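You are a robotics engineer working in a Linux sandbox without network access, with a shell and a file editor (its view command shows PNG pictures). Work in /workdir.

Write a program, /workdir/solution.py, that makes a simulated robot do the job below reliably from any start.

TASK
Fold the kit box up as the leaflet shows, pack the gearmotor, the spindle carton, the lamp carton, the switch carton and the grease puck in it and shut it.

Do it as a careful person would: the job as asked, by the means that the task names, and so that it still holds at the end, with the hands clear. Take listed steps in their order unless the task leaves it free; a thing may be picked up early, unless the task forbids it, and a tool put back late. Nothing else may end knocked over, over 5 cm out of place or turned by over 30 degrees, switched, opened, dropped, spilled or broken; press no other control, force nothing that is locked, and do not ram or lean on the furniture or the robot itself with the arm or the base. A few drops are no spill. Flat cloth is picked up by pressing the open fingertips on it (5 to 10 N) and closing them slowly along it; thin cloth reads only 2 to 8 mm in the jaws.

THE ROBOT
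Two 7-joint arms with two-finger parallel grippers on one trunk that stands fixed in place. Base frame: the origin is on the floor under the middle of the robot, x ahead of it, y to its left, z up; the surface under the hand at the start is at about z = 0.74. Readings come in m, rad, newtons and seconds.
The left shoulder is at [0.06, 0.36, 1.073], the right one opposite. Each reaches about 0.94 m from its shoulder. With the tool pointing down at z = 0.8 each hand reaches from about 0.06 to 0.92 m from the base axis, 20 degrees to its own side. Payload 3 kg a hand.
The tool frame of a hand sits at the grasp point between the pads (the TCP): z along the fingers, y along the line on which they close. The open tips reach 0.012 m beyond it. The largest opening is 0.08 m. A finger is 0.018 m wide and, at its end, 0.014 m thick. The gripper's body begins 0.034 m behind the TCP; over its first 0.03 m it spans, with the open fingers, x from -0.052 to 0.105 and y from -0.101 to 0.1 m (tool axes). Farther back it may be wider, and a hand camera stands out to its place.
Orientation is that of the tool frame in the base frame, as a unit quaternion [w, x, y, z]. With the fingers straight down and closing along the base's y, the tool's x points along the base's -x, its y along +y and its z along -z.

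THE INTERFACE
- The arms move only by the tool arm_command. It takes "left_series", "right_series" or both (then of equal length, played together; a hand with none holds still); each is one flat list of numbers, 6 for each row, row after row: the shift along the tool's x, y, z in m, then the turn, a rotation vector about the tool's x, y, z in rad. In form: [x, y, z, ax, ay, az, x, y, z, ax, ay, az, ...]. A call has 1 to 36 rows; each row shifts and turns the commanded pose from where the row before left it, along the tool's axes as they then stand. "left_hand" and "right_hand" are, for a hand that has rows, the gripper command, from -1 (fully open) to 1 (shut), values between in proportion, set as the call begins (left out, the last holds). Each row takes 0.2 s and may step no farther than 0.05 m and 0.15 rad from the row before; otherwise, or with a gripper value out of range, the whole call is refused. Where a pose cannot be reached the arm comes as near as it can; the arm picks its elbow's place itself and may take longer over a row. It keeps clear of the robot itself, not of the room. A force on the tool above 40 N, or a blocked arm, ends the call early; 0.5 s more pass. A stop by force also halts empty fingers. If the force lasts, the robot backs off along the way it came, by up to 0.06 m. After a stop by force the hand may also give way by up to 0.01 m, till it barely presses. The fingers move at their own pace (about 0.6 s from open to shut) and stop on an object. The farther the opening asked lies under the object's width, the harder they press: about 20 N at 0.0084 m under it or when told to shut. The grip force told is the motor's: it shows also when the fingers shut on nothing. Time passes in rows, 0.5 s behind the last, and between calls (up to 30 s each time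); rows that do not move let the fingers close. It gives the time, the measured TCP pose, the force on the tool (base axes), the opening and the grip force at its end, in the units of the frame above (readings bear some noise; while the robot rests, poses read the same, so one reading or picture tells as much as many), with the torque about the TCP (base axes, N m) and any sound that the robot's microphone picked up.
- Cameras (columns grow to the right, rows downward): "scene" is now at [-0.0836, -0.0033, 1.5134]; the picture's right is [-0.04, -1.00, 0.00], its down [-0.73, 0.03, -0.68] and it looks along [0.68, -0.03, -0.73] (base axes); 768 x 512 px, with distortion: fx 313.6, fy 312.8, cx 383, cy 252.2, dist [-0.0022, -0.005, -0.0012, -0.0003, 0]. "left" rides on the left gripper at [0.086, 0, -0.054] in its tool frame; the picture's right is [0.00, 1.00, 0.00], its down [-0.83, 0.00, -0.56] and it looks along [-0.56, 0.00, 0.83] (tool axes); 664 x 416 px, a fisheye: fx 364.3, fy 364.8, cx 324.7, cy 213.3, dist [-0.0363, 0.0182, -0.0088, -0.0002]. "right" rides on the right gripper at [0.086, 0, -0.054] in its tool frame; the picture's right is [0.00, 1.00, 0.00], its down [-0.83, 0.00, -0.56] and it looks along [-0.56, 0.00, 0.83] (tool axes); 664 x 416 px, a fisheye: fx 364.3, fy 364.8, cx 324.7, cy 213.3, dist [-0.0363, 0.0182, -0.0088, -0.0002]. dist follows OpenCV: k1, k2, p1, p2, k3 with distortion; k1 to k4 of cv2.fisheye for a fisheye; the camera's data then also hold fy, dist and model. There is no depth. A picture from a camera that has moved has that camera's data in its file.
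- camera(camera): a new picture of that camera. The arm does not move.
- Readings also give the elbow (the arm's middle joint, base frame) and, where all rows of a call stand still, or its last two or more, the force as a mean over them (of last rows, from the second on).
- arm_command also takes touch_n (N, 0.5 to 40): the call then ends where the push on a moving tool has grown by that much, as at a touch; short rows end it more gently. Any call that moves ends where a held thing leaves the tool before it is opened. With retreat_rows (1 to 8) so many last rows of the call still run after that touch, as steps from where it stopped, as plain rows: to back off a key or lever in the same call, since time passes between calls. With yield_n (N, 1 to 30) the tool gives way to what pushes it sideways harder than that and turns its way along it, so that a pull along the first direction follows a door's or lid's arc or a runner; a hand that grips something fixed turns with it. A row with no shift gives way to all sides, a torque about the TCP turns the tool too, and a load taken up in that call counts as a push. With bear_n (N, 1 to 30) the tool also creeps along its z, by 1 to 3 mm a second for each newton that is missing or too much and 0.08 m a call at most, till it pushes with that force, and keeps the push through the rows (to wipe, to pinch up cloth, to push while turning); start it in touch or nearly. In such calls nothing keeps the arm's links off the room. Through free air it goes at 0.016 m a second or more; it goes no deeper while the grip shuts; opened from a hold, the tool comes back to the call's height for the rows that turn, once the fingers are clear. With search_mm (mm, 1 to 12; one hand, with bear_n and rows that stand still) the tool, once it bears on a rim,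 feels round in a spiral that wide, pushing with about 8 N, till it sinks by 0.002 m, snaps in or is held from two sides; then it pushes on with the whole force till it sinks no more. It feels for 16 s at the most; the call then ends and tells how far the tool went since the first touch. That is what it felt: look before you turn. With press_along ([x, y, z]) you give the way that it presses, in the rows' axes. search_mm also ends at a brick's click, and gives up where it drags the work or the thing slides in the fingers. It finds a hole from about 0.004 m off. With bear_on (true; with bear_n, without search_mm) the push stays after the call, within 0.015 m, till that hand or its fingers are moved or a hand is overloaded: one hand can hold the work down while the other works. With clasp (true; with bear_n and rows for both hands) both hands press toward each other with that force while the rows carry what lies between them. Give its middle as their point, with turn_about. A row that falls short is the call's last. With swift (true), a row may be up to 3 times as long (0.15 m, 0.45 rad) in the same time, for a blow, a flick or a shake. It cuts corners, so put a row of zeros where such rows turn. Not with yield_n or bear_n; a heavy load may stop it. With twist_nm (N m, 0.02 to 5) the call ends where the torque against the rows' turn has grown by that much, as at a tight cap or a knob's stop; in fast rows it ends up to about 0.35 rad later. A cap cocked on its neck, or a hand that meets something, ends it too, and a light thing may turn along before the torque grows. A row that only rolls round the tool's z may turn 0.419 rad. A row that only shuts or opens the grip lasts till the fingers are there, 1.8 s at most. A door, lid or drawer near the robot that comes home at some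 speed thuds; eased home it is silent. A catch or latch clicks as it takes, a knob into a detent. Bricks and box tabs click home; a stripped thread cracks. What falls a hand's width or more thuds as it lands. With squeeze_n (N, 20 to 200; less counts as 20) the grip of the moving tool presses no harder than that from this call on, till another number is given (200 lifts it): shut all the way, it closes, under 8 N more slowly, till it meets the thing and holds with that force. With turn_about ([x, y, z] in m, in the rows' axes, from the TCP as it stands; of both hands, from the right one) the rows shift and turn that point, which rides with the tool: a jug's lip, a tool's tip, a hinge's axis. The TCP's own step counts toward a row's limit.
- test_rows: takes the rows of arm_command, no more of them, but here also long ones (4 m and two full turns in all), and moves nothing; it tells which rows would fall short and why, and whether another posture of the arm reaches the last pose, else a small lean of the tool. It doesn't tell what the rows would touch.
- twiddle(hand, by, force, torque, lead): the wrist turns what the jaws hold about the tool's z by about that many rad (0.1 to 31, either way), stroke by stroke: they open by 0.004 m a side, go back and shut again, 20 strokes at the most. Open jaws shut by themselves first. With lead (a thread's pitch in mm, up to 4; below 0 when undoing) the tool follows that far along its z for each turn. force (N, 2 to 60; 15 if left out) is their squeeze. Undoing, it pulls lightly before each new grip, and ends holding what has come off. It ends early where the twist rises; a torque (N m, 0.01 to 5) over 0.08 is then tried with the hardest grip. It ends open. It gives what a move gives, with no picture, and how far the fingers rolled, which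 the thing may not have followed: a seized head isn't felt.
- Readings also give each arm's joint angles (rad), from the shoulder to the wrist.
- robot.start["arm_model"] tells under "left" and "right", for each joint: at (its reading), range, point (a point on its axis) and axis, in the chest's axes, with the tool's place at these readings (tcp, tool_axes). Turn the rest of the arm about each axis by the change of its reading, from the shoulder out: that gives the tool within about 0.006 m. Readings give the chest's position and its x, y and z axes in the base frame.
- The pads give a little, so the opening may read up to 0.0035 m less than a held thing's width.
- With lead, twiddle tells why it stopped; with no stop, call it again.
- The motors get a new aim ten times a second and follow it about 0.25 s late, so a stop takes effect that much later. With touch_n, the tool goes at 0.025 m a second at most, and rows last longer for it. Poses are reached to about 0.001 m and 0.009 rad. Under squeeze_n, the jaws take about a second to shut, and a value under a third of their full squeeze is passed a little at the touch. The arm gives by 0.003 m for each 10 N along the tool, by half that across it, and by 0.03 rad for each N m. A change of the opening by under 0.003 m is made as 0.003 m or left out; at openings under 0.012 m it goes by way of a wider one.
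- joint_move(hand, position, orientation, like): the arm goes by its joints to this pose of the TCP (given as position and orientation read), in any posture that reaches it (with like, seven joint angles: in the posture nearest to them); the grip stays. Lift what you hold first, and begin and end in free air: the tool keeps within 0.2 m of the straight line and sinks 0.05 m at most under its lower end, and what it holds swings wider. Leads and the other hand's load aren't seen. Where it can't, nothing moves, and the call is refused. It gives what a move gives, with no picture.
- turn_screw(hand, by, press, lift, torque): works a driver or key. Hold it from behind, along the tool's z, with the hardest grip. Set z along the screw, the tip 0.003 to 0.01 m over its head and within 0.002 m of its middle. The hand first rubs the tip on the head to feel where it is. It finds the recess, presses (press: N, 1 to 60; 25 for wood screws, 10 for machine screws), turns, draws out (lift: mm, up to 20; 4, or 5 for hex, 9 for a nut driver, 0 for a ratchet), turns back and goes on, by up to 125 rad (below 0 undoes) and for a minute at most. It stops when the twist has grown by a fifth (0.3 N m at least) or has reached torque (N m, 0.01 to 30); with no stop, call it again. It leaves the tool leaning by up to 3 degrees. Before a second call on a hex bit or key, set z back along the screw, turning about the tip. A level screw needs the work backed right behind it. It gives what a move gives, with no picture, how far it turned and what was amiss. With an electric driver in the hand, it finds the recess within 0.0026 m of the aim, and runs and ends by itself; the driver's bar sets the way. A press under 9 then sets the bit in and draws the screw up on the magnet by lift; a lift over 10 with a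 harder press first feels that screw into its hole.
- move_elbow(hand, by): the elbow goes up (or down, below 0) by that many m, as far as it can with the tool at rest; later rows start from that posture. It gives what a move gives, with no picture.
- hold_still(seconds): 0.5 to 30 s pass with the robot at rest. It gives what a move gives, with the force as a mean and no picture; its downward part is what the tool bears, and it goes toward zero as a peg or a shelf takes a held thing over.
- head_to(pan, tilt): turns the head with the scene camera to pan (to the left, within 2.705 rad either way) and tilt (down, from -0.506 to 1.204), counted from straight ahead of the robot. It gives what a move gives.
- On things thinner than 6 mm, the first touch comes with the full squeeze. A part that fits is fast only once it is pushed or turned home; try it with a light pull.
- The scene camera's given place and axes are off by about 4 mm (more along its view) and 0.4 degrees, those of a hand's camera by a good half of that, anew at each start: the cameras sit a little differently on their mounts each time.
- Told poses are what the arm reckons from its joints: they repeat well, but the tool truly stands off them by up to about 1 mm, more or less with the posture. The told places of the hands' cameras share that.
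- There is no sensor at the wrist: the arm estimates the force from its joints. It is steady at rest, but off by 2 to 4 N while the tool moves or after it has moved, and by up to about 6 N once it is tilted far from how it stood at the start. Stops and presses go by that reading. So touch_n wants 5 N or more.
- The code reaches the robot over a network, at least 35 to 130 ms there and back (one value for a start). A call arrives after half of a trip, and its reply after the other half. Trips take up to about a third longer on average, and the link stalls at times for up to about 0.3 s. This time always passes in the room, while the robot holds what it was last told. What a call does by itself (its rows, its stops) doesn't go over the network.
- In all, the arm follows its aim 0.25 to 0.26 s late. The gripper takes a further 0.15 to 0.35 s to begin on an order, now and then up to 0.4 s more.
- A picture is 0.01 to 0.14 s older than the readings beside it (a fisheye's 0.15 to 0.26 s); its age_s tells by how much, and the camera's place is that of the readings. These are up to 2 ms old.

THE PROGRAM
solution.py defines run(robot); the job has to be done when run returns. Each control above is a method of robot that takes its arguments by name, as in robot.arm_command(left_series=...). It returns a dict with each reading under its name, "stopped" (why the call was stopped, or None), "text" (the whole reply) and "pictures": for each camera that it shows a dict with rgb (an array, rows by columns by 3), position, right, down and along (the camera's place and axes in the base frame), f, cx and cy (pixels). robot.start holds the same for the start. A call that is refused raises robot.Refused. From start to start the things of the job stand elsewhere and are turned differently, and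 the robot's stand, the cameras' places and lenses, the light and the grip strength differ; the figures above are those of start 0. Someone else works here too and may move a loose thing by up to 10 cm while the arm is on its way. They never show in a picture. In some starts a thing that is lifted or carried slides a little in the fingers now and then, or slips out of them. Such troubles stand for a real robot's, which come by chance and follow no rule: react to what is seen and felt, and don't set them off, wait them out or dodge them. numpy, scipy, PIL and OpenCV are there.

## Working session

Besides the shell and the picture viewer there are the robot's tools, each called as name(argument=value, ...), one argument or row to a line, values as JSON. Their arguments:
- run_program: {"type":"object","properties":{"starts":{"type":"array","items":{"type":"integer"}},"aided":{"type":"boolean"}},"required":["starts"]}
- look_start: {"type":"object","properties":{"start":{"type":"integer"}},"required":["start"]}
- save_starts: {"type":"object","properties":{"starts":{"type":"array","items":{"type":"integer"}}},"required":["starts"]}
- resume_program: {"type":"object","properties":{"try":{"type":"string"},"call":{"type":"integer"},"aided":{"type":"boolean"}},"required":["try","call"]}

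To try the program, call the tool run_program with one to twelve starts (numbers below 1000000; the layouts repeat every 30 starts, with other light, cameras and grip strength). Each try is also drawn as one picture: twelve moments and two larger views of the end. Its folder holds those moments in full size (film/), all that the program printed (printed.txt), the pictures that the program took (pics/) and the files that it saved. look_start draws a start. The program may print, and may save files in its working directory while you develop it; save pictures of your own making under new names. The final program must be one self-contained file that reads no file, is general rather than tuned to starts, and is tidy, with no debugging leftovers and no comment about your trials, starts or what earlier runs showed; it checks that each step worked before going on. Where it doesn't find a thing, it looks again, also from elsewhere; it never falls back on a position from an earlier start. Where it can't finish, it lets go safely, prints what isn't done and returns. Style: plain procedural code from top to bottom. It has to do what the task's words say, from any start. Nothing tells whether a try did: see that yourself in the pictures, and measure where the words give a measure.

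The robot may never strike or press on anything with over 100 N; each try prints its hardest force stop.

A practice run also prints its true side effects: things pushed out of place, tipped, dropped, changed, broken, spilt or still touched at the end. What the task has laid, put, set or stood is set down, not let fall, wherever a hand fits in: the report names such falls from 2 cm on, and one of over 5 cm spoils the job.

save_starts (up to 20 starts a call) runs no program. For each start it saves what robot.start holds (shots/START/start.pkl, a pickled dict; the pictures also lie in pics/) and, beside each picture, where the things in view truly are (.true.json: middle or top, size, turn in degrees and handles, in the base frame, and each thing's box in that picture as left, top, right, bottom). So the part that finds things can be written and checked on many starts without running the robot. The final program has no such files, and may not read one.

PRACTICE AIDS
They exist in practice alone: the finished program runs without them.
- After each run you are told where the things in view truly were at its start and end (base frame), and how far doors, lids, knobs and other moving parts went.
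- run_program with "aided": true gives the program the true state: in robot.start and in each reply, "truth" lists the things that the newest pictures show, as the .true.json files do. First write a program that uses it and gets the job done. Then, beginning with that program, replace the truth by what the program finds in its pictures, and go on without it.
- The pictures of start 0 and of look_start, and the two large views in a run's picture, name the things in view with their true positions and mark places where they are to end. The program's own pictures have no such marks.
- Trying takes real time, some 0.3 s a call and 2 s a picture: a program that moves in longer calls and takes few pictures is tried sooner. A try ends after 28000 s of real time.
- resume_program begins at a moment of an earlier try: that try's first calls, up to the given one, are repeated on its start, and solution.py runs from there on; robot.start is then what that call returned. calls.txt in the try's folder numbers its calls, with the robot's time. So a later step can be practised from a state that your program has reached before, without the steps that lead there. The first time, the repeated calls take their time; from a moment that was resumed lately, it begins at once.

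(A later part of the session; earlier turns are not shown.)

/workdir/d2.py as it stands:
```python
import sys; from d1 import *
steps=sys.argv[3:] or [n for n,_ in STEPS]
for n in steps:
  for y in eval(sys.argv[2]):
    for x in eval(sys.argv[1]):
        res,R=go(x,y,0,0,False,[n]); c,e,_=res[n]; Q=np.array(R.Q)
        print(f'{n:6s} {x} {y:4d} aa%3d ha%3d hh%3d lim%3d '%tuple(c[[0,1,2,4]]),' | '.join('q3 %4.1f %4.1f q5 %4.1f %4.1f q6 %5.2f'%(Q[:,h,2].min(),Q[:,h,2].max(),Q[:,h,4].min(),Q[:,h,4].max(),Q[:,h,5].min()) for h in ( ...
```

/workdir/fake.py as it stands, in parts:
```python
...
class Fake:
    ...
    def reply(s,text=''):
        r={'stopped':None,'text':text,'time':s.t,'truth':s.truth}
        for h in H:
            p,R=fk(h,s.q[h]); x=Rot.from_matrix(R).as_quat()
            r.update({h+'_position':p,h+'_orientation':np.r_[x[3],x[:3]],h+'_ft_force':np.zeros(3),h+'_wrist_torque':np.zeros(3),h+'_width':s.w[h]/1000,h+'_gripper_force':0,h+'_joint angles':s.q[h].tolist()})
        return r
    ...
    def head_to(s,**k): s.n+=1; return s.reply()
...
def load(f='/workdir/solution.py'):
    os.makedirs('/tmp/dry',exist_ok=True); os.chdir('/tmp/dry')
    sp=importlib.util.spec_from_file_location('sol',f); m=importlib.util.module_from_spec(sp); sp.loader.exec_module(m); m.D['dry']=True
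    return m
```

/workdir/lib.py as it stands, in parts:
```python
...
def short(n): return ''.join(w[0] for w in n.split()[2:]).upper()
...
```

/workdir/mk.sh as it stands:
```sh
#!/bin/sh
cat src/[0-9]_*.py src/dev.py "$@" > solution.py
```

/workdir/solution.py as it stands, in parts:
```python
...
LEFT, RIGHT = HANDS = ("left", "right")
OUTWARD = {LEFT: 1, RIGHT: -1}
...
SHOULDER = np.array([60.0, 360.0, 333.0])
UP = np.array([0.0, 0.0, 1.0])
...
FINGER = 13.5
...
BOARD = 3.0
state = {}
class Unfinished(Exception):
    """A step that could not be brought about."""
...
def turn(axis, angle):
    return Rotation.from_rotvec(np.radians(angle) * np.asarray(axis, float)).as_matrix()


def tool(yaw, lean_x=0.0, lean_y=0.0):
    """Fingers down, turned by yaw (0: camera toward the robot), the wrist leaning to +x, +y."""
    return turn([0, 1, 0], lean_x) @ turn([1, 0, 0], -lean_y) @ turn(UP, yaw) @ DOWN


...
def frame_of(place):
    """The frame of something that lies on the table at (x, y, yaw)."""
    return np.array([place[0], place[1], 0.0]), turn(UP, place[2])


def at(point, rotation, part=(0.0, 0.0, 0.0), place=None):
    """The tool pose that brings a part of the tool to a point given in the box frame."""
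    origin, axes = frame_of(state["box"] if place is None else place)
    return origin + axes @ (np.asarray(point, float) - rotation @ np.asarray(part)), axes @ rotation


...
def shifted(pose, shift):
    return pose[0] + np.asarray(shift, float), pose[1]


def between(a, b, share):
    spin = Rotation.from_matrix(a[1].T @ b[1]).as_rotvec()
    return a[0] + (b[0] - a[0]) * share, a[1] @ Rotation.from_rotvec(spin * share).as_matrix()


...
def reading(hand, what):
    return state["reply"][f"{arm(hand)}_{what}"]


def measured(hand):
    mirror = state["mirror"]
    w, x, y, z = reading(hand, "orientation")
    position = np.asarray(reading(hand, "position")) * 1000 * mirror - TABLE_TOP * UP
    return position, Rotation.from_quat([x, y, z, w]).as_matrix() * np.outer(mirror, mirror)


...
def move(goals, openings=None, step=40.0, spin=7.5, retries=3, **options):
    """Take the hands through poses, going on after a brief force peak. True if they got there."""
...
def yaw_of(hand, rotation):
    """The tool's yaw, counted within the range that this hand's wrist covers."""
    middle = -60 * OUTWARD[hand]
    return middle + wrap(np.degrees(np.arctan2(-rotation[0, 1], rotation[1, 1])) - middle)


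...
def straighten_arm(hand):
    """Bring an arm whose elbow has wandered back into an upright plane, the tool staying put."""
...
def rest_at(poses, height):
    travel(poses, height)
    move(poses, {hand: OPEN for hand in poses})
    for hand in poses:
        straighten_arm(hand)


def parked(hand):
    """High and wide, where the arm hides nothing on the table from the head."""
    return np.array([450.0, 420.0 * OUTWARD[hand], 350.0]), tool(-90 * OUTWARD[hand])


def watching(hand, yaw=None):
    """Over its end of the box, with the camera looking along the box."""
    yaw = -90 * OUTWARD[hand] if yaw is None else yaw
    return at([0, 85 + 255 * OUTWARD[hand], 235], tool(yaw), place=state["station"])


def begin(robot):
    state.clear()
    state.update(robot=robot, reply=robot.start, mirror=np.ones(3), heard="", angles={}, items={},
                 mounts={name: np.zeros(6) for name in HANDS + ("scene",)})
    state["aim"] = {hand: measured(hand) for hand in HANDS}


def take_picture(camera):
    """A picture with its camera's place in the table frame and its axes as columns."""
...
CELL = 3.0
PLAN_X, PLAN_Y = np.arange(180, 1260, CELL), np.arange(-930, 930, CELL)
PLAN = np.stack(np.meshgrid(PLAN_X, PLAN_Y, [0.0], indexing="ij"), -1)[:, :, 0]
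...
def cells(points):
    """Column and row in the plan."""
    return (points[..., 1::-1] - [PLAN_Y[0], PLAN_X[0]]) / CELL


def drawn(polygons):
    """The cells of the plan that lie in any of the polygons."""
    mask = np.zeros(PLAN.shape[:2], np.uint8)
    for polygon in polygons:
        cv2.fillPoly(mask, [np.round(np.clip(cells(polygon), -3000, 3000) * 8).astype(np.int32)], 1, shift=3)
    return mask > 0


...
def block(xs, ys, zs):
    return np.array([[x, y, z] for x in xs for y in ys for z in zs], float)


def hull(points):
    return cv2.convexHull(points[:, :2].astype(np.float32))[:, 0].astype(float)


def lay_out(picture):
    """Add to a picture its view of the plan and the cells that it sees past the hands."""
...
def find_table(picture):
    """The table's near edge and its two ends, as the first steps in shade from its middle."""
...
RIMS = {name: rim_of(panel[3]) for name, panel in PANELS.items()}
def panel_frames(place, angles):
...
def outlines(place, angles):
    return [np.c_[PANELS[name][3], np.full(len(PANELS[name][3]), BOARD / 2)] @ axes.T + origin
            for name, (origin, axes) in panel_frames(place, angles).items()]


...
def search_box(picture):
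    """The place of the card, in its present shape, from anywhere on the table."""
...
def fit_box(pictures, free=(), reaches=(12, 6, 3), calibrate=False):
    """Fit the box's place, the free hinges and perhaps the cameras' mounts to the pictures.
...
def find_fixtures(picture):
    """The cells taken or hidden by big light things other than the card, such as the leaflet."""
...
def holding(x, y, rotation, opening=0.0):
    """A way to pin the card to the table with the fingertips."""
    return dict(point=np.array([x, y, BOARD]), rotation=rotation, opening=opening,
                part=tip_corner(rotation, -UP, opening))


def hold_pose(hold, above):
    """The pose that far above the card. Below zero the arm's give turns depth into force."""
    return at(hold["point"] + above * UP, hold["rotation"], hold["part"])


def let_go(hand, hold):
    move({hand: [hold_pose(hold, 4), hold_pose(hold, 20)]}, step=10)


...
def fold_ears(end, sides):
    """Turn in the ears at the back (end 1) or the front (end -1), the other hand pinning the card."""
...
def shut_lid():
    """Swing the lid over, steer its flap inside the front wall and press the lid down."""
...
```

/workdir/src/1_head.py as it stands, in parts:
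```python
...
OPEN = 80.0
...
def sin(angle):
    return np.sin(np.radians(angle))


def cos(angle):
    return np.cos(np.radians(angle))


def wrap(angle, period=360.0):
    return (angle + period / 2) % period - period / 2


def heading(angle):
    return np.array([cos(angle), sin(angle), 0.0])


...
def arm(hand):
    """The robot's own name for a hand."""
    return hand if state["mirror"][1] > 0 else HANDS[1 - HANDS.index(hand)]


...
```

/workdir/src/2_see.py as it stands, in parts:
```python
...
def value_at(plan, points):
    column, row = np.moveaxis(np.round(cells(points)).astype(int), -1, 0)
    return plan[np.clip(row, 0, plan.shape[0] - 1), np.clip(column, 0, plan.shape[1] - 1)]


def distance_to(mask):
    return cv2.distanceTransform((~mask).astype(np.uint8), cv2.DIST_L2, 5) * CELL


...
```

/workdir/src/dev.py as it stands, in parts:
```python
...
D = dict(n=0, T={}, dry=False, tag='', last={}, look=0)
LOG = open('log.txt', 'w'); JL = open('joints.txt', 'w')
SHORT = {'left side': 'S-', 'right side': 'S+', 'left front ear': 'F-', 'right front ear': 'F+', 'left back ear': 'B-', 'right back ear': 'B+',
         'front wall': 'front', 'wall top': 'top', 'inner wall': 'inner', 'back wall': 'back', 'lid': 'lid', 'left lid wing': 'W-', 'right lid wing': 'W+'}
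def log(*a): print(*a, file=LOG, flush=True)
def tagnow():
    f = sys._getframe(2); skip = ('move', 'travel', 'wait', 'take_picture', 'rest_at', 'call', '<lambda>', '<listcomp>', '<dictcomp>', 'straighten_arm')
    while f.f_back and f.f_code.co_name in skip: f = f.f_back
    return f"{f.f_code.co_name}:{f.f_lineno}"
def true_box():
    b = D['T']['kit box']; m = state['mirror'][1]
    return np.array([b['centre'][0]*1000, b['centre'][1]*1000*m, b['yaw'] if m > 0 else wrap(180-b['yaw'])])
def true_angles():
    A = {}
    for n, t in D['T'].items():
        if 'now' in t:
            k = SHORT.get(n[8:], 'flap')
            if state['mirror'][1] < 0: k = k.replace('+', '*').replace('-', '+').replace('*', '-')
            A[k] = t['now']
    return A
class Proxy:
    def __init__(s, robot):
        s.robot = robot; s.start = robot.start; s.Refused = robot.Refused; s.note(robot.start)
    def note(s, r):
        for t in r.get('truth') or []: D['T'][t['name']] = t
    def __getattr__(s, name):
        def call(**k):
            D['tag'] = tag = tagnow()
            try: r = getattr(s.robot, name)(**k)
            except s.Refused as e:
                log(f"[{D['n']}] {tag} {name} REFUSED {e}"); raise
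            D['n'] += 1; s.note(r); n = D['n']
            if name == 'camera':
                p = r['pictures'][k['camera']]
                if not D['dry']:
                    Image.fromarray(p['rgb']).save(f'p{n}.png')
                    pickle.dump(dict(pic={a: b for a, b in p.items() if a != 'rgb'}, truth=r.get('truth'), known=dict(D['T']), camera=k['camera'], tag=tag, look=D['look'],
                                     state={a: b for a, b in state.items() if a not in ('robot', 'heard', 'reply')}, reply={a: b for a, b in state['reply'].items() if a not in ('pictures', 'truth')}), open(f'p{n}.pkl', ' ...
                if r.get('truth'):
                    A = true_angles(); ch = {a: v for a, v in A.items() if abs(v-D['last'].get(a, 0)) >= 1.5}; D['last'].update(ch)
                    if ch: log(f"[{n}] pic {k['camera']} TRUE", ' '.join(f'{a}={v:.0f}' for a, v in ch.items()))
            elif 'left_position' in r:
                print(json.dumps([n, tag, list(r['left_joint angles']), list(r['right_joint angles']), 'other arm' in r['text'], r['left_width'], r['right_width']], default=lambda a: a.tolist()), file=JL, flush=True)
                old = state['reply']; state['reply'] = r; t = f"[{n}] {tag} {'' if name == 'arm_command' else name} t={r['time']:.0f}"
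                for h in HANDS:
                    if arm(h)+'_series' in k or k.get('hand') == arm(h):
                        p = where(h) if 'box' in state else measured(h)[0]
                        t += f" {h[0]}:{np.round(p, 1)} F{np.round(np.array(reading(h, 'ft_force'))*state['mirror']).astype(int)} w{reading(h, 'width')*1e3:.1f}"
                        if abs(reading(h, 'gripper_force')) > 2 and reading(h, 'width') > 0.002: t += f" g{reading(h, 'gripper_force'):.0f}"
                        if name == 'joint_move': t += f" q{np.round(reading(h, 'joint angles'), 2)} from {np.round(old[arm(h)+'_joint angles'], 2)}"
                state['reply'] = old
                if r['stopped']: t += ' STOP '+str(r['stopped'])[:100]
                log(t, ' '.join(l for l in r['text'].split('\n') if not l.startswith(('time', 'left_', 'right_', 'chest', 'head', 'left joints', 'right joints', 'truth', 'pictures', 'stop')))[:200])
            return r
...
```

View /workdir/v/a.png

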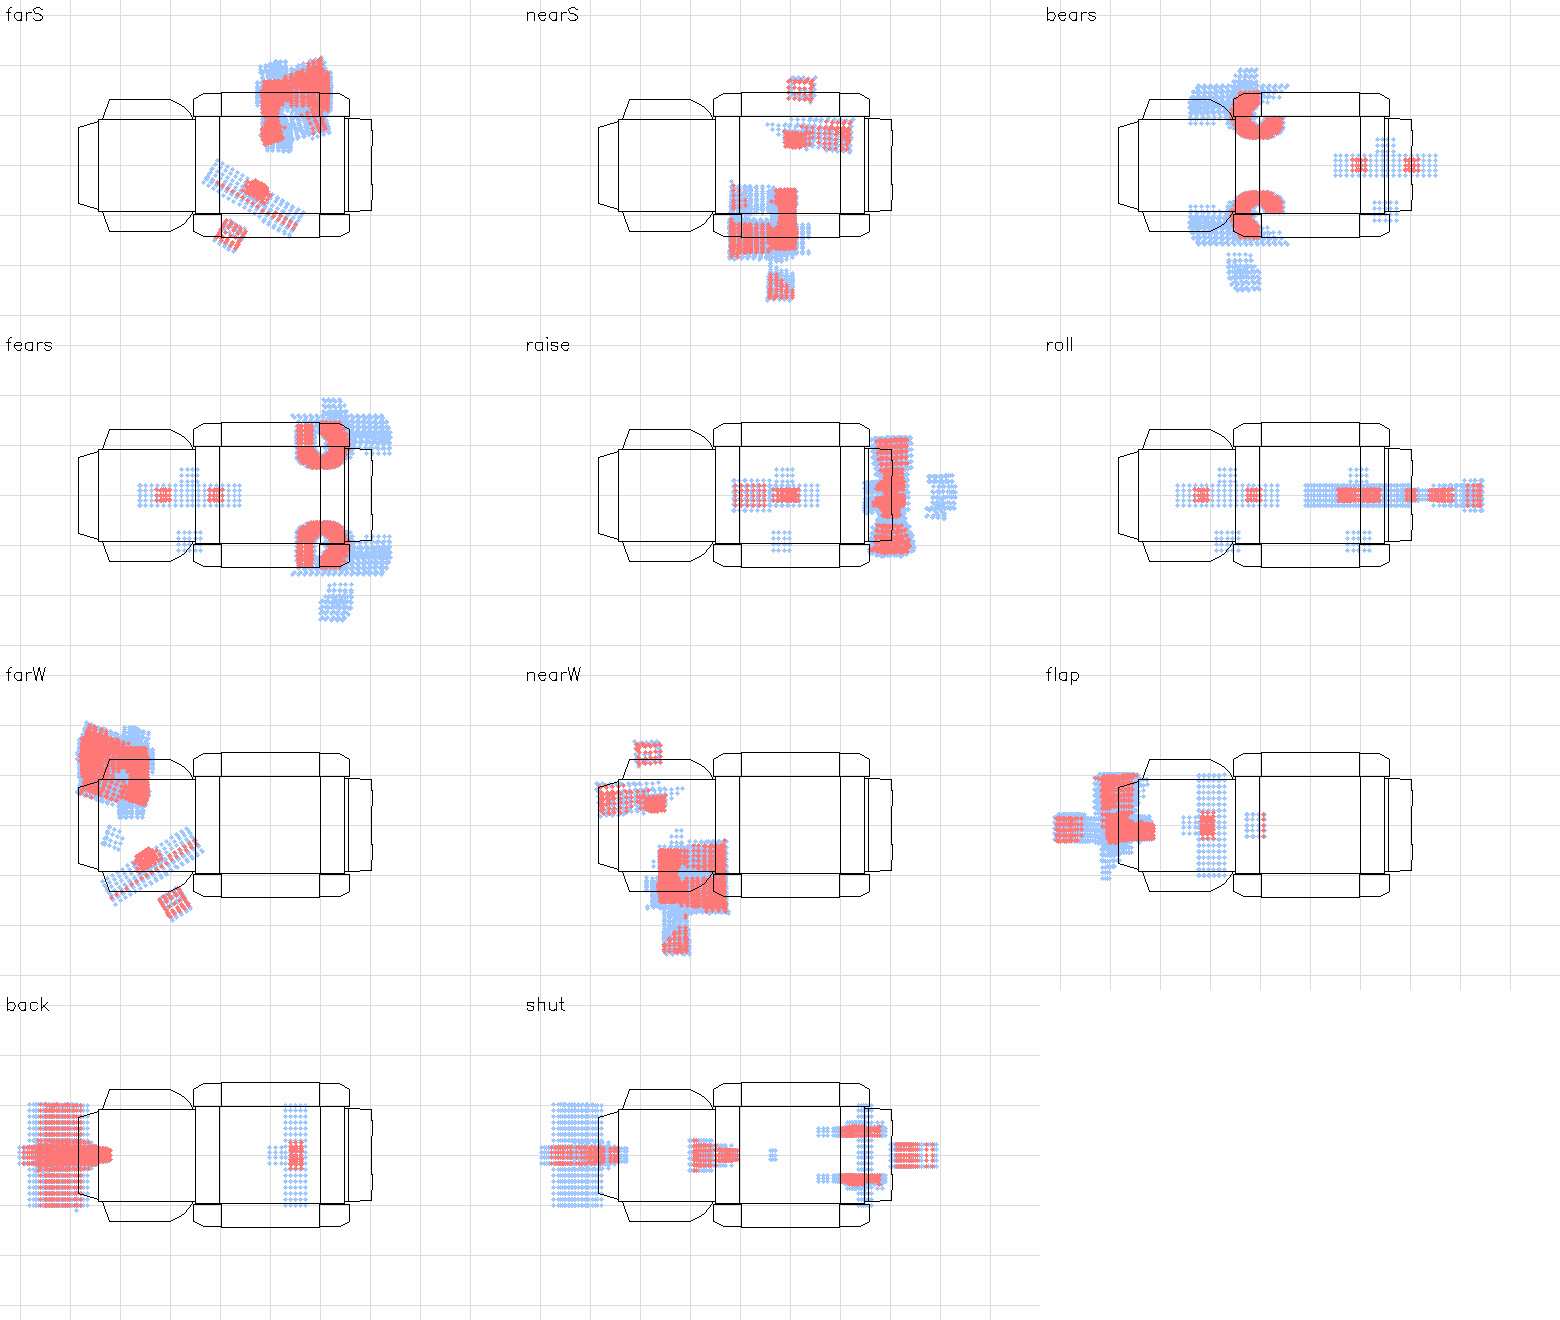

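```bash
cd /workdir
cat > y4.py <<'E'
from vt import *
L=pickle.load(open('/tmp/lay.pkl','rb'))
N=['gearmotor','spindle carton','lamp carton','switch carton','grease puck']
for s,d in L.items():
    t=''
    for n in N:
        T=d['T'].get(n)
        if T is None: t+=f' [{n[:3]} hidden]'; continue
        p=np.array(T['centre'][:2])*1000; sh=np.array([60,360*np.sign(p[1])]); r=np.linalg.norm(p-sh)
        need=[]
        if r>775 or r<330:
            for a in (0,90):
                u=heading(T['yaw']+a)[:2]; u=u*np.sign(u@(sh-p))
                need.append(next((k for k in range(0,70,2) if np.linalg.norm(np.r_[p+207*sin(k)*u-sh,20+207*cos(k)-333])<795),99))
            t+=f' {n[:3]}{p.astype(int)} r{r:.0f} lean{need} leaflet{value_at(distance_to(d["fix"]),np.r_[p,0]):.0f}'
    if t: print(s,t)
for s,d in L.items():
    P=np.array([d['T'][n]['centre'][:2] for n in N if n in d['T']])*1000; D=np.linalg.norm(P[:,None]-P,axis=2)+np.eye(len(P))*999
    print(s,int(D.min()),int(min(value_at(distance_to(d['fix']),np.r_[p,0]) for p in P)),int(P[:,0].min()-d['edge']),end=' | ')
E
python3 y4.py
```

```text
5  lam[ 892 -376] r832 lean[14, 99] leaflet174 swi[ 881 -207] r835 lean[18, 28] leaflet69
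6  spi[ 338 -429] r286 lean[0, 0] leaflet339
8  swi[ 856 -456] r802 lean[4, 99] leaflet170
12  spi[ 894 -302] r836 lean[16, 99] leaflet143
15  spi[ 885 -200] r840 lean[99, 16] leaflet156
16  lam[ 357 -423] r304 lean[0, 0] leaflet381
18  lam[ 936 -290] r879 lean[99, 28] leaflet79 swi[ 839 -357] r779 lean[0, 0] leaflet161
26  spi[ 352 -310] r296 lean[0, 0] leaflet369 gre[320 389] r262 lean[0, 0] leaflet463
0 98 68 56 | 1 212 84 109 | 2 115 94 140 | 3 119 194 109 | 4 99 86 77 | 5 169 69 156 | 6 95 109 59 | 7 137 133 96 | 8 138 170 150 | 9 122 136 43 | 10 139 212 94 | 11 115 205 109 | 12 126 143 94 | 13 82 231 119 | 14 94 293 55 | 15 143 155 39 | 16 110 131 33 | 17 153 312 63 | 18 117 79 104 | 19 117 248 63 | 20 118 180 75 | 21 98 344 31 | 22 125 145 46 | 23 87 236 42 | 24 134 205 75 | 25 93 312 68 | 26 93 276 44 | 27 156 340 39 | 28 134 65 110 | 29 129 250 75 | 
```

```bash
cd /workdir; cat > src/3_parts.py <<'E'
# ---------------------------------------------------------------- the parts: where they are

# name: length, width and height; hue; height of the grip; place in the box (x, y, yaw)
PARTS = {
    "gearmotor": ((66, 50, 33), 73, 17, (-37, 46, 90)),
    "spindle carton": ((54, 54, 34), -120, 24, (39, 53, 90)),
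    "lamp carton": ((68, 32, 32), 79, 22, (49, -42, 90)),
    "switch carton": ((54, 34, 22), 32, 19, (-51, -40, 0)),
    "grease puck": ((42, 42, 30), 172, 20, (4, -36, 0)),
}


def solid(name, place, size):
    """Points whose hull is the part."""
    length, width, height = size
    points = block((-length / 2, length / 2), (-width / 2, width / 2), (0, height))
    if "carton" not in name:
        ring = np.array([heading(angle) * width / 2 for angle in range(0, 360, 15)])
        points = np.r_[ring, ring + height * UP]
    if name == "gearmotor":
        points = np.r_[ring, ring + 20 * UP, block((-33, 33), (-4.5, 4.5), (18, 20)), [height * UP]]
    origin, axes = frame_of(place)
    return points @ axes.T + origin


def find_part(name, picture):
    return False

E
cat > src/4_carry.py <<'E'
# ---------------------------------------------------------------- picking up and setting down

# Where the hands work low down round the box: ranges of x and y in the box frame.
WORK_ROOM = [((-270, 215), (-230, 390)), ((-125, 125), (-250, 505)), ((-35, 35), (-350, 0))]


def height_map(without=None):
    """How high things stand on each cell of the plan, widened by a margin."""
    level = np.cumsum(state["fixtures"], axis=0).clip(0, 45) * 2.0 * CELL + 25 * state["fixtures"]
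    for name, (place, size) in state["items"].items():
        if name != without:
            level[drawn([hull(solid(name, place, size))])] = size[2] + BOARD
    for name, (origin, axes) in panel_frames(state["box"], state["angles"]).items():
        rim = RIMS[name][:, 0]
        points = np.concatenate([rim + (rim.mean(0) - rim) * share for share in np.arange(0, 1, 0.07)]) @ axes.T + origin
        column, row = np.round(cells(points)).astype(int).T
        np.maximum.at(level, (row.clip(0, len(PLAN_X) - 1), column.clip(0, len(PLAN_Y) - 1)), points[:, 2])
    return cv2.dilate(level.astype(np.float32), cv2.getStructuringElement(cv2.MORPH_ELLIPSE, (5, 5)))


def hand_points(opening):
    """Points of the hand in tool axes; those behind the fingertips stand out by a margin."""
    fingers = [block((-9, 0, 9), [side * (opening / 2 + y) for side in (-1, 1) for y in ys], [z])
               for ys, z in (((2, 8, FINGER), 12), ([18], -10), ([26], -22))]
    return np.concatenate(fingers + [
        block((-30, -15, 0, 15, 30), range(-105, 106, 15), [-30]), block((-55, -42), (-16, 0, 16), [-34]),
        block((75, 95, 115), (-24, -8, 8, 24), (-36, -85)), block((-55, 55), range(-100, 101, 25), [-110])])


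def headroom(pose, points, level):
    spots = points @ pose[1].T + pose[0]
    return (spots[:, 2] - value_at(level, spots)).min()


def reachable(hand, pose):
    wrist = pose[0] - 207 * pose[1][:, 2] - SHOULDER * [1, OUTWARD[hand], 1]
    roll = (yaw_of(hand, pose[1]) - np.degrees(np.arctan2(wrist[1], wrist[0]))) * OUTWARD[hand]
    return np.hypot(*wrist[:2]) > 305 and np.linalg.norm(wrist) < 790 and -195 < roll < 105


def fly(hand, goal, load=None, opening=None):
    """Go to a pose over all that stands in the way. A load is kept as low as it can be."""
    start = state["aim"][hand]
    level, points, margin = height_map(load), hand_points(OPEN), 60
    if load:
        points, margin = np.r_[hand_points(state["grip"]["width"]), state["grip"]["points"]], 14
        level = cv2.dilate(level, np.ones((7, 7)))
    yaws = yaw_of(hand, start[1]), yaw_of(hand, goal[1])
    ends = [(pose[0], turn(UP, -yaw) @ pose[1]) for pose, yaw in zip((start, goal), yaws)]
    count = 2 + int(max(np.linalg.norm(goal[0] - start[0]) / 22, abs(yaws[1] - yaws[0]) / 6))
    path = []
    for share in np.linspace(0, 1, count):
        position, rotation = between(*ends, share)
        path.append((position, turn(UP, np.interp(share, [0, 1], yaws)) @ rotation))
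    needed = np.array([pose[0][2] + max(0, margin - headroom(pose, points, level)) for pose in path])
    steps = np.arange(count)
    heights = [(needed - 16 * np.maximum(abs(steps - i) - 1, 0)).max() for i in steps]
    path = [shifted(pose, (height - pose[0][2]) * UP) for pose, height in zip(path, heights)]
    return move({hand: path + ([] if load else [goal])}, None if opening is None else {hand: opening}, step=30)


def grasps(name, level):
    """The ways to take a part as (cost, hand, pose, width, opening), the best first.

    A cost under 100 means an upright grip across its width, fit for packing it.
    """
    (x, y, yaw), size = state["items"][name]
    found = []
    turns = range(0, 360, 15) if name == "grease puck" else (0, 180) if name == "gearmotor" else range(0, 360, 90)
    for hand in HANDS:
        for angle in turns if y * OUTWARD[hand] > -150 else []:
            width = size[1] if angle % 180 == 0 else size[0]
            for lean in (0, -12, 12, -22, 22, -32, 32, -40, 40):
                pose = np.array([x, y, PARTS[name][2]]), tool(yaw + angle) @ turn([0, 1, 0], lean)
                for room in (24, 12):
                    opening = min(OPEN, width + room)
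                    if reachable(hand, pose) and reachable(hand, shifted(pose, 75 * UP)) and \
                            headroom(pose, hand_points(opening), level) > 1:
                        cost = 100 * (lean != 0 or width > size[1]) + abs(lean) + 30 * (opening - width < 20) \
                            + abs(yaw_of(hand, pose[1]) + 45 * OUTWARD[hand]) / 10 + 20 * (y * OUTWARD[hand] < 0)
                        found.append((cost, hand, pose, width, opening))
    return sorted(found, key=lambda grasp: grasp[0])


def park(hands=HANDS):
    for hand in hands:
        if np.linalg.norm(state["aim"][hand][0] - parked(hand)[0]) > 1:
            fly(hand, parked(hand), opening=OPEN)
            straighten_arm(hand)


def survey_parts(names):
    """Find parts from the head; those that it misses, with the hands' cameras."""
    park()
    missing = list(names)
    for camera in ("scene",) + HANDS:
        if missing:
            picture = lay_out(take_picture(camera))
            missing = [name for name in missing if not find_part(name, picture)]
    if missing:
        raise Unfinished(f"the {missing[0]} is not to be seen")


def pick_up(name):
    """Take a part, looking at it on the way down. Gives the grip, with the part's points in tool axes."""
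    for _ in range(8):
        level = height_map(name)
        options = grasps(name, level)
        if not options:
            raise Unfinished(f"no grip on the {name} is within reach")
        _, hand, pose, _, opening = options[0]
        park([other for other in HANDS if other != hand])
        fly(hand, shifted(pose, 75 * UP), opening=opening)
        if not find_part(name, lay_out(take_picture(hand))):
            survey_parts([name])
            continue
        options = [grasp for grasp in grasps(name, level) if grasp[1] == hand and grasp[4] <= opening + 1
                   and np.linalg.norm(grasp[2][0] - pose[0]) < 20 and np.trace(grasp[2][1].T @ pose[1]) > 2.85]
        if not options:
            continue
        cost, _, pose, width, _ = options[0]
        move({hand: shifted(pose, 45 * UP)})
        if move({hand: pose}, step=5, touch_n=8) and find_part(name, lay_out(take_picture(hand))) and \
                np.linalg.norm(state["items"][name][0][:2] - pose[0][:2]) < 6:
            move({hand: pose}, {hand: width - 3 if "carton" in name else width - 6})
            if abs(reading(hand, "width") * 1000 - width + 1.5) < 4 and reading(hand, "gripper_force") > 4:
                points = (solid(name, *state["items"][name]) - pose[0]) @ pose[1]
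                state["grip"] = dict(hand=hand, pose=pose, width=width, upright=cost < 100, points=points)
                return state["grip"]
        move({hand: state["aim"][hand]}, {hand: opening})
        move({hand: shifted(pose, 75 * UP)}, step=20)
    raise Unfinished(f"the {name} could not be gripped")


def set_down(name, goal):
    """Carry the held part to a tool pose and let go of it there. False if it was lost on the way."""
    hand, width = state["grip"]["hand"], state["grip"]["width"]
    held = fly(hand, goal, name) and reading(hand, "gripper_force") > 4
    if held:
        take_picture(hand)
        move({hand: shifted(goal, 40 * UP)} if state["aim"][hand][0][2] > goal[0][2] + 40 else {hand: state["aim"][hand]}, step=15)
        move({hand: shifted(goal, -0.5 * UP)}, step=5, touch_n=8)
    move({hand: state["aim"][hand]}, {hand: width + 8})
    move({hand: shifted(state["aim"][hand], 75 * UP)}, step=20)
    if not (held and find_part(name, lay_out(take_picture(hand)))):
        survey_parts([name])
    return held


def move_aside(name, busy):
    """Set the held part down on the nearest free spot outside the busy cells."""
    grip = state["grip"]
    hand, (position, rotation) = grip["hand"], grip["pose"]
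    others = drawn([hull(solid(other, *state["items"][other])) for other in state["items"] if other != name])
    level, points = height_map(name), hand_points(grip["width"] + 8)
    reach = np.linalg.norm(PLAN - SHOULDER * [1, OUTWARD[hand], 0], axis=-1)
    free = (distance_to(busy) > 48) & (distance_to(~state["table"]) > 55) & (distance_to(state["fixtures"]) > 110) \
        & (reach > 330) & (reach < 750)
    cost = np.linalg.norm(PLAN - position * [1, 1, 0], axis=-1) + 8 * np.maximum(85 - distance_to(others), 0)
    for spot in PLAN[free][np.argsort(cost[free])][::7]:
        goal = spot + position[2] * UP, rotation
        if reachable(hand, goal) and headroom(goal, points, level) > 1:
            return set_down(name, goal)
    set_down(name, grip["pose"])
    raise Unfinished(f"there is no free spot for the {name}")


def work_room(places, stations):
    """The cells that the card sweeps through these places and the hands need at these stations."""
    shapes = [outline for place in places for outline in outlines(place, state["angles"])]
    for origin, axes in map(frame_of, stations):
        shapes += [hull(block(xs, ys, [0]) @ axes.T + origin) for xs, ys in WORK_ROOM]
    return drawn(shapes)


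def clear(busy):
    """Move every part out of the busy cells."""
    for _ in range(12):
        gaps = distance_to(busy)
        inside = [name for name, item in state["items"].items() if value_at(gaps, solid(name, *item)).min() < 10]
        if not inside:
            return
        name = min(inside, key=lambda name: min([grasp[0] for grasp in grasps(name, height_map(name))], default=np.inf))
        pick_up(name)
        move_aside(name, busy)
    raise Unfinished("the parts could not be cleared from round the box")


def is_packed(name):
    origin, axes = frame_of(state["box"])
    return np.abs((solid(name, *state["items"][name]) - origin) @ axes)[:, :2].max() < 97


def pack(name):
    """Put a part on its place in the box; one that lies awkwardly is first set down nearer."""
    x, y, yaw = PARTS[name][3]
    for _ in range(5):
        grip = pick_up(name)
        if not grip["upright"]:
            move_aside(name, work_room([], [state["box"]]))
            continue
        goal = at([x, y, grip["pose"][0][2] + BOARD], tool(-yaw * OUTWARD[grip["hand"]]))
        if set_down(name, goal) and is_packed(name):
            return
    raise Unfinished(f"the {name} is not in the box")

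E
cat > src/6_run.py <<'E'
# ---------------------------------------------------------------- the job

def find_box():
    """Survey the table from high up, and settle which hand is to work at the lid's end."""
    state["reply"] = state["robot"].head_to(pan=0.0, tilt=0.85)
    rest_at({hand: parked(hand) for hand in HANDS}, 300)
    for _ in range(2):
        scene = lay_out(take_picture("scene"))
        find_table(scene)
        state["box"] = search_box(scene)
        if cos(state["box"][2]) > 0:
            break
        state["mirror"] = state["mirror"] * [1, -1, 1]
        state["aim"] = {hand: measured(hand) for hand in HANDS}
    find_fixtures(scene)
    fit_box([scene])
    pictures = [scene] + [lay_out(take_picture(hand)) for hand in HANDS]
    if fit_box(pictures, reaches=(16, 8, 4, 3), calibrate=True) < 0.5:
        raise Unfinished("the flat box is not to be seen")
    find_table(lay_out(scene))
    find_fixtures(scene)


def choose_stations():
    """Where to fold the box, squared up: one place for the front end, one for all the rest.

    The near edges lie either well on the table or well past its edge, and the hands need room
    before the leaflet. Close to the robot, the front end must be clear of the right shoulder.
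    """
    gaps = distance_to(state["fixtures"])
    far = np.array([[x, y, 0] for x, ys in ((194, (-120, -80)), (181, (-50, 10)), (165, (50, 100, 160)), (140, (200, 250)),
                                            (183, (300, 370))) for y in ys])
    options = []
    for x in [state["edge"] + 110, *np.arange(state["edge"] + 160, 606, 5)]:
        room = value_at(gaps, far + [x, -110, 0]).min()
        options.append((abs(x - 565) + 120 * (x < state["edge"] + 160) + 30 * max(0, 12 - room), x))
    x = min(options)[1]
    return np.array([x, -110.0, 0.0]), np.array([x, -110 + 1.4 * max(0, 560 - x), 0.0])


def drag_way(goal):
    """Places through which the card is slid: first squared up and to the right depth, then sideways."""
    start = state["box"]
    pivot = np.array([0, 75, 0])
    squared = np.array([goal[0], (frame_of(start)[1] @ pivot)[1] + start[1] - pivot[1], goal[2]])
    return [a + (b - a) * share for a, b in ((start, squared), (squared, goal)) for share in np.linspace(0, 1, 7)[1:]]


def inspect(hinges=(), **expected):
    """Stand back and measure the box's place and the hinges that were worked on."""
    rest_at({hand: watching(hand) for hand in HANDS}, 235)
    pictures = [lay_out(take_picture(camera)) for camera in ("scene",) + HANDS]
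    measure_box(pictures, hinges)


def measure_box(pictures, hinges):
    pass


def bring_to(station):
    """Slide the box to a station with one open hand pressing on it, unless it is there."""
    for _ in range(4):
        off = abs(state["box"] - station)
        if off[0] < 6 and off[1] < 20 and off[2] < 2.5:
            return
        way = drag_way(station)
        clear(work_room(way, [station]))
        park([RIGHT])
        hold = holding(0, 235 if state["angles"].get("far side", 0) > 10 else 75, tool(0, 10), OPEN)
        fly(LEFT, hold_pose(hold, 70), opening=OPEN)
        move({LEFT: hold_pose(hold, 6)}, step=20)
        move({LEFT: hold_pose(hold, -6)}, step=3)
        move({LEFT: [at(hold["point"] - 6 * UP, hold["rotation"], hold["part"], place) for place in way]}, step=10, spin=3)
        state["box"] = state["station"] = station
        let_go(LEFT, hold)
        inspect()
    raise Unfinished("the box could not be slid to where the hands can work on it")


def calibrate():
    """Refine the cameras' mounts on the flat card, seen from two sides by each hand."""
    pictures = []
    for yaw in (0, None):
        rest_at({hand: watching(hand, yaw) for hand in HANDS}, 235)
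        pictures += [lay_out(take_picture(hand)) for hand in HANDS]
    fit_box(pictures + [lay_out(take_picture("scene"))], calibrate=True)


def fold(station, step, least):
    """Do a step until each of its hinges rests at its least angle or more."""
    for _ in range(3):
        bring_to(station)
        step()
        inspect(least)
        if all(state["angles"].get(name, 0) >= angle for name, angle in least.items()):
            return
    raise Unfinished(f"the {' and the '.join(least)} would not stay folded")


def do_job():
    find_box()
    survey_parts(PARTS)
    main, front = choose_stations()
    state["station"] = main
    clear(work_room(drag_way(main) + [front], [main]))
    bring_to(main)
    calibrate()
    fold(main, fold_far_side, {"far side": 76})
    fold(main, fold_near_side, {"near side": 76})
    fold(main, lambda: fold_ears(1, (1, -1)), {"far back ear": 70, "near back ear": 70})
    fold(front, lambda: fold_ears(-1, (1, -1)), {"far front ear": 70, "near front ear": 70, "far side": 78, "near side": 78})
    fold(front, raise_front_wall, {"front wall": 12})
    fold(front, roll_front_wall, {"front wall": 85, "wall top": 80, "inner wall": 80})
    fold(main, fold_far_wing, {"far wing": 88})
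    fold(main, fold_near_wing, {"near wing": 88})
    fold(main, fold_flap, {"flap": 50})
    fold(main, raise_back_wall, {"back wall": 10})
    for name in PARTS:
        pack(name)
    inspect()
    shut_lid()
    inspect(["back wall", "lid", "flap"])


def run(robot):
    begin(robot)
    try:
        do_job()
    except (Unfinished, robot.Refused) as reason:
        print(f"Not finished: {reason}")
E
python3 - <<'E'
s=open('/workdir/src/dev.py').read()
s=s.replace("""SHORT = {'left side': 'S-', 'right side': 'S+', 'left front ear': 'F-', 'right front ear': 'F+', 'left back ear': 'B-', 'right back ear': 'B+',
         'front wall': 'front', 'wall top': 'top', 'inner wall': 'inner', 'back wall': 'back', 'lid': 'lid', 'left lid wing': 'W-', 'right lid wing': 'W+'}
""","")
s=s.replace("""            k = SHORT.get(n[8:], 'flap')
            if state['mirror'][1] < 0: k = k.replace('+', '*').replace('-', '+').replace('*', '-')
""","""            a, b = ('near', 'far') if state['mirror'][1] > 0 else ('far', 'near')
            k = n[8:].replace('left', a).replace('right', b).replace('lid ', '')
""")
s=s.replace("f'{a}={v:.0f}'","f'{short(a)}={v:.0f}'")
s=s.replace("class Proxy:","""def short(n): return ''.join(w[0] for w in n.split()) if ' ' in n else n
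def true_item(name):
    t = D['T'][name]; m = state['mirror'][1]
    return np.array([t['centre'][0]*1000, t['centre'][1]*1000*m, t['yaw']*m])
class Proxy:""")
s=s.replace("'straighten_arm')","'straighten_arm', 'fly')")
s+='''
real_run = run
def use_truth(items=True, box=True):
    global find_part, measure_box
    def fp(name, picture):
        if name not in D['T']: return False
        state['items'][name] = true_item(name), PARTS[name][0]; return True
    def mb(pictures, hinges):
        state['angles'] = true_angles(); q = fit_box(pictures) if not D['dry'] else 1
        log('BOX', state['box'], 'true', true_box(), 'quality %.2f' % q)
    if items: find_part = fp
    if box: measure_box = mb
'''
open('/workdir/src/dev.py','w').write(s)
E
cat > x2.py <<'E'
def run(robot):
    use_truth(); real_run(Proxy(robot))
E
./mk.sh x2.py; python3 -c "import ast;ast.parse(open('solution.py').read())"
```

```text
(no output)
```

```bash
cd /workdir; cat > d5.py <<'E'
"""whole job on the dry robot: python3 d5.py STARTS VERBOSE"""
import sys; from fake import *
import cv2; from PIL import Image
m=load(); L=pickle.load(open('/tmp/lay.pkl','rb')); st=m.state
REST={'far side':84,'near side':84,'far back ear':89,'near back ear':89,'far front ear':89,'near front ear':89,'front wall':90,'wall top':90,'inner wall':90,'far wing':98,'near wing':98,'flap':63,'back wall':27,'lid':2}
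HID={'gearmotor':0}
def job(s,v):
    R=Fake(s,v); R.tag=lambda:m.D['tag']; d=L[s]; T=d['T']; mir=1 if m.cos(T['kit box']['yaw'])>0 else -1; W={}; ev=[]
    for n in m.PARTS:
        t=T[n]; W[n]=np.array([t['centre'][0]*1e3,t['centre'][1]*1e3*mir,t['yaw']*mir])
    W0=dict(W); rep=R.reply
    def reply(text=''):
        r=rep(text)
        for h in H: r[h+'_gripper_force']=10
        if 'name' in m.D and R.w[m.arm(m.D['hand'])]<m.D['w']: r[m.arm(m.D['hand'])+'_width']=(m.D['w']-1.5)/1000
        return r
    R.reply=reply
    def find_box():
        m.rest_at({h:m.parked(h) for h in H},300)
        st['mirror']=np.array([1.,mir,1]); st['aim']={h:m.measured(h) for h in H}
        fl=(lambda a:a) if mir>0 else (lambda a:a[:,::-1])
        b=T['kit box']; st.update(edge=d['edge'],table=fl(d['table']),fixtures=fl(d['fix']).copy(),box=np.array([b['centre'][0]*1e3,b['centre'][1]*1e3*mir,b['yaw'] if mir>0 else m.wrap(180-b['yaw'])])); m.D['b0']=st['box']
    def find_part(n,p): st['items'][n]=W[n],m.PARTS[n][0]; return True
    def measure_box(p,hinges):
        for h in hinges: st['angles'][h]=REST[h] if not(h=='front wall' and len(hinges)==1) else 22
    def grasps(n,level):
        g=G(n,level)
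        if g: m.D.update(name=n,hand=g[0][1],w=g[0][3])
        return g
    def set_down(n,goal):
        g=st['grip']; Rr=goal[1]@g['pose'][1].T; old=W[n]; W[n]=np.r_[goal[0][:2],old[2]+np.degrees(np.arctan2(Rr[1,0],Rr[0,0]))]
        lean=np.degrees(np.arccos(-goal[1][2,2]))
        ev.append(f"{n[:3]}{g['hand'][0].upper()}{'' if lean<1 else '/%.0f'%lean}"+('' if abs(goal[0][2]-g['pose'][0][2])>1 else '>%.0f'%np.linalg.norm(W[n][:2]-old[:2]))); 
        if abs(goal[0][2]-g['pose'][0][2])<1: m.D.setdefault('moves',[]).append((n,old,W[n]))
        return SD(n,goal)
    m.D['moves']=[]; m.D.pop('name',0)
    m.find_box=find_box; m.find_part=find_part; m.measure_box=measure_box; m.calibrate=lambda:0; m.lay_out=lambda p:p; m.grasps=grasps; m.set_down=set_down
    m.real_run(m.Proxy(R))
    o=R.out; c=np.min([a[2] for a in o],0); e=max(a[3] for a in o)*1e3; Q=np.array(R.Q)
    box=st['box']; st['box']=m.D['b0']; st['angles']={}; main,front=m.choose_stations(); sweep=m.work_room(m.drag_way(main)+[front],[]); gap=m.distance_to(st['fixtures'])[sweep].min()
    print(s,'x0 %d st %d,%d gap %d'%(st['edge'],main[0],front[1],gap),'aa%d ha%d hh%d tab%d lim%d'%tuple(c[:5]),'ERR%d'%e if e>1 else '','n',R.n,'t',int(R.t),' '.join(ev),flush=True)
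    im=np.zeros(sweep.shape+(3,),np.uint8); im[st['table']]=60; im[m.work_room([],[main])]+=30; im[sweep]+=30; im[st['fixtures']]=(200,60,60)
    for n in W0: im[m.drawn([m.hull(m.solid(n,W0[n],m.PARTS[n][0]))])]=(80,160,255)
    for n,a,b in m.D['moves']: im[m.drawn([m.hull(m.solid(n,b,m.PARTS[n][0]))])]=(255,220,60); cv2.line(im,*[tuple(int(k) for k in m.cells(p)) for p in (a,b)],(255,255,255))
    return im[::-1,::-1][70:,30:-30][::2,::2]
G=m.grasps; SD=m.set_down
ims=[job(s,int(sys.argv[2])) for s in eval(sys.argv[1])]
while len(ims)%5: ims.append(ims[0]*0)
Image.fromarray(np.vstack([np.hstack(ims[i:i+5]) for i in range(0,len(ims),5)])).save('/workdir/v/'+(sys.argv[3] if len(sys.argv)>3 else 'a')+'.png')
E
time python3 d5.py 4, 1 | cut -c1-200 | tail -30
```

```text
4 x0 381 st 566,-110 gap 120 aa24 ha45 hh11 tab13 lim20  n 344 t 626 greL>79 lamR>37 spiR>52 geaL>53 geaL spiR lamR swiR>24 swiR greL
real	0m4.749s
user	0m4.643s
sys	0m0.159s
```

```bash
cd /workdir; (python3 d5.py "range(15)" 0 a > /tmp/o1 2>&1 &  python3 d5.py "range(15,30)" 0 b > /tmp/o2 2>&1; wait); cat /tmp/o1 /tmp/o2 | cut -c1-200; python3 -c "
from PIL import Image; import numpy as np
Image.fromarray(np.vstack([np.array(Image.open(f'/workdir/v/{k}.png')) for k in 'ab'])).save('/workdir/v/a.png')"
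```

```text
Not finished: no grip on the spindle carton is within reach
0 x0 381 st 556,-104 gap 53 aa25 ha45 hh11 tab13 lim18  n 222 t 431 greL>97 geaL>77 geaL
1 x0 327 st 547,-91 gap 44 aa25 ha45 hh10 tab13 lim15  n 320 t 607 swiL>95 greR>66 geaR>17 geaR spiL lamL swiL greR
2 x0 387 st 567,-110 gap 36 aa24 ha45 hh10 tab13 lim21  n 341 t 618 greR>34 lamL>61 spiL>102 swiL>55 geaR/12>17 geaR spiL lamL swiL greR
3 x0 381 st 566,-110 gap 39 aa24 ha45 hh11 tab13 lim21  n 319 t 600 greL>59 spiR>96 geaL>65 geaL spiR lamR swiR greL
4 x0 381 st 566,-110 gap 120 aa24 ha45 hh11 tab13 lim20  n 344 t 626 greL>79 lamR>37 spiR>52 geaL>53 geaL spiR lamR swiR>24 swiR greL
5 x0 477 st 587,-110 gap 108 aa25 ha39 hh11 tab13 lim27  n 312 t 587 spiR>39 geaL spiR lamR/22>86 lamR swiR/22>195 swiR greL
6 x0 279 st 479,3 gap 21 aa26 ha45 hh11 tab13 lim3  n 385 t 692 greL>80 geaL>89 lamR>52 greL>105 geaL>151 geaL spiR/12>52 spiR lamR swiR greL
7 x0 381 st 566,-110 gap 18 aa24 ha45 hh11 tab13 lim21  n 316 t 594 swiR>29 spiR>154 lamR>101 geaL spiR lamR swiR greL
8 x0 423 st 583,-110 gap 81 aa25 ha39 hh11 tab13 lim25  n 325 t 607 greL>203 lamR>19 geaL>21 geaL spiR lamR swiR/12>52 swiR greL
9 x0 432 st 592,-110 gap 124 aa24 ha38 hh11 tab13 lim29  n 340 t 617 greL>30 spiR>100 swiR>184 lamR>81 geaL>201 geaL spiR lamR swiR greL
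10 x0 390 st 565,-110 gap 70 aa24 ha45 hh11 tab13 lim21  n 319 t 603 greL>72 spiR>156 lamR>92 geaL spiR lamR swiR greL
11 x0 426 st 586,-110 gap 39 aa25 ha39 hh11 tab13 lim26  n 311 t 582 swiR>69 spiR>46 geaL>97 geaL spiR lamR swiR greL
12 x0 435 st 595,-110 gap 96 aa24 ha38 hh11 tab13 lim28  n 312 t 590 lamR>55 swiR>163 geaL spiR/22>124 spiR lamR swiR greL
13 x0 423 st 583,-110 gap 47 aa24 ha45 hh11 tab13 lim25  n 330 t 609 greL>123 geaL>101 spiR>42 swiR>51 geaL spiR lamR swiR greL
14 x0 429 st 589,-110 gap 62 aa19 ha43 hh11 tab13 lim28  n 331 t 615 spiR>61 geaL>65 greL>76 lamR>247 geaL spiR lamR swiR greL
/workdir/d5.py:32: RuntimeWarning: invalid value encountered in arccos
  lean=np.degrees(np.arccos(-goal[1][2,2]))
15 x0 429 st 589,-110 gap 48 aa24 ha39 hh11 tab13 lim27  n 329 t 612 lamR/nan>108 swiR>51 geaL>222 geaL spiR/22>228 spiR lamR swiR greL
16 x0 324 st 434,66 gap 45 aa21 ha45 hh11 tab13 lim10  n 347 t 665 geaL>36 lamR/12>168 greL>47 geaL spiR lamR swiR greL
17 x0 474 st 584,-110 gap 94 aa24 ha45 hh11 tab13 lim25  n 341 t 636 greL>292 lamR>77 spiR>314 geaL>140 swiR>29 geaL spiR lamR swiR greL
Not finished: no grip on the lamp carton is within reach
18 x0 477 st 587,-110 gap 78 aa25 ha39 hh11 tab13 lim26  n 233 t 454 spiR>91 geaL>25 geaL spiR
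19 x0 387 st 567,-110 gap 31 aa24 ha45 hh11 tab13 lim21  n 330 t 606 lamR>91 spiR>38 swiR>257 geaL>70 geaL spiR lamR swiR greL
20 x0 327 st 567,-110 gap 75 aa24 ha45 hh11 tab13 lim13  n 319 t 605 greL>23 swiR>90 geaL>54 geaL spiR lamR swiR greL
21 x0 432 st 592,-110 gap 96 aa21 ha43 hh11 tab13 lim29  n 346 t 647 lamR>128 greL>30 spiR>300 geaL>245 swiR>185 geaL spiR lamR swiR greL
22 x0 432 st 592,-110 gap 113 aa24 ha38 hh11 tab13 lim27  n 312 t 592 greL>155 lamR>100 spiR>161 geaL spiR lamR swiR greL
23 x0 381 st 566,-110 gap 78 aa24 ha45 hh11 tab13 lim20  n 335 t 620 lamR>102 spiR>71 geaL>262 swiR>83 geaL spiR lamR swiR greL
24 x0 324 st 564,-110 gap 84 aa24 ha45 hh11 tab13 lim12  n 319 t 606 greL>87 spiR>73 lamR>230 geaL spiR lamR swiR greL
25 x0 381 st 566,-110 gap 36 aa24 ha43 hh10 tab13 lim20  n 332 t 621 spiL>197 greR>103 geaR>218 lamL>155 geaR spiL lamL swiL greR
26 x0 276 st 496,-20 gap 39 aa27 ha45 hh11 tab13 lim4  n 375 t 692 lamR>148 geaL>94 spiR/12>233 geaL>90 greL/22>226 geaL spiR lamR swiR greL
27 x0 387 st 567,-110 gap 42 aa24 ha45 hh11 tab13 lim20  n 330 t 613 greL>241 geaL>10 lamR>140 swiR>106 geaL spiR lamR swiR greL
28 x0 387 st 562,-110 gap 63 aa24 ha45 hh11 tab13 lim19  n 318 t 604 spiR>129 swiR>20 lamR>121 geaL spiR lamR swiR greL
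29 x0 342 st 567,-110 gap 74 aa24 ha45 hh11 tab13 lim13  n 319 t 602 greL>85 swiR>69 geaL/nan>145 geaL spiR lamR swiR greL
```

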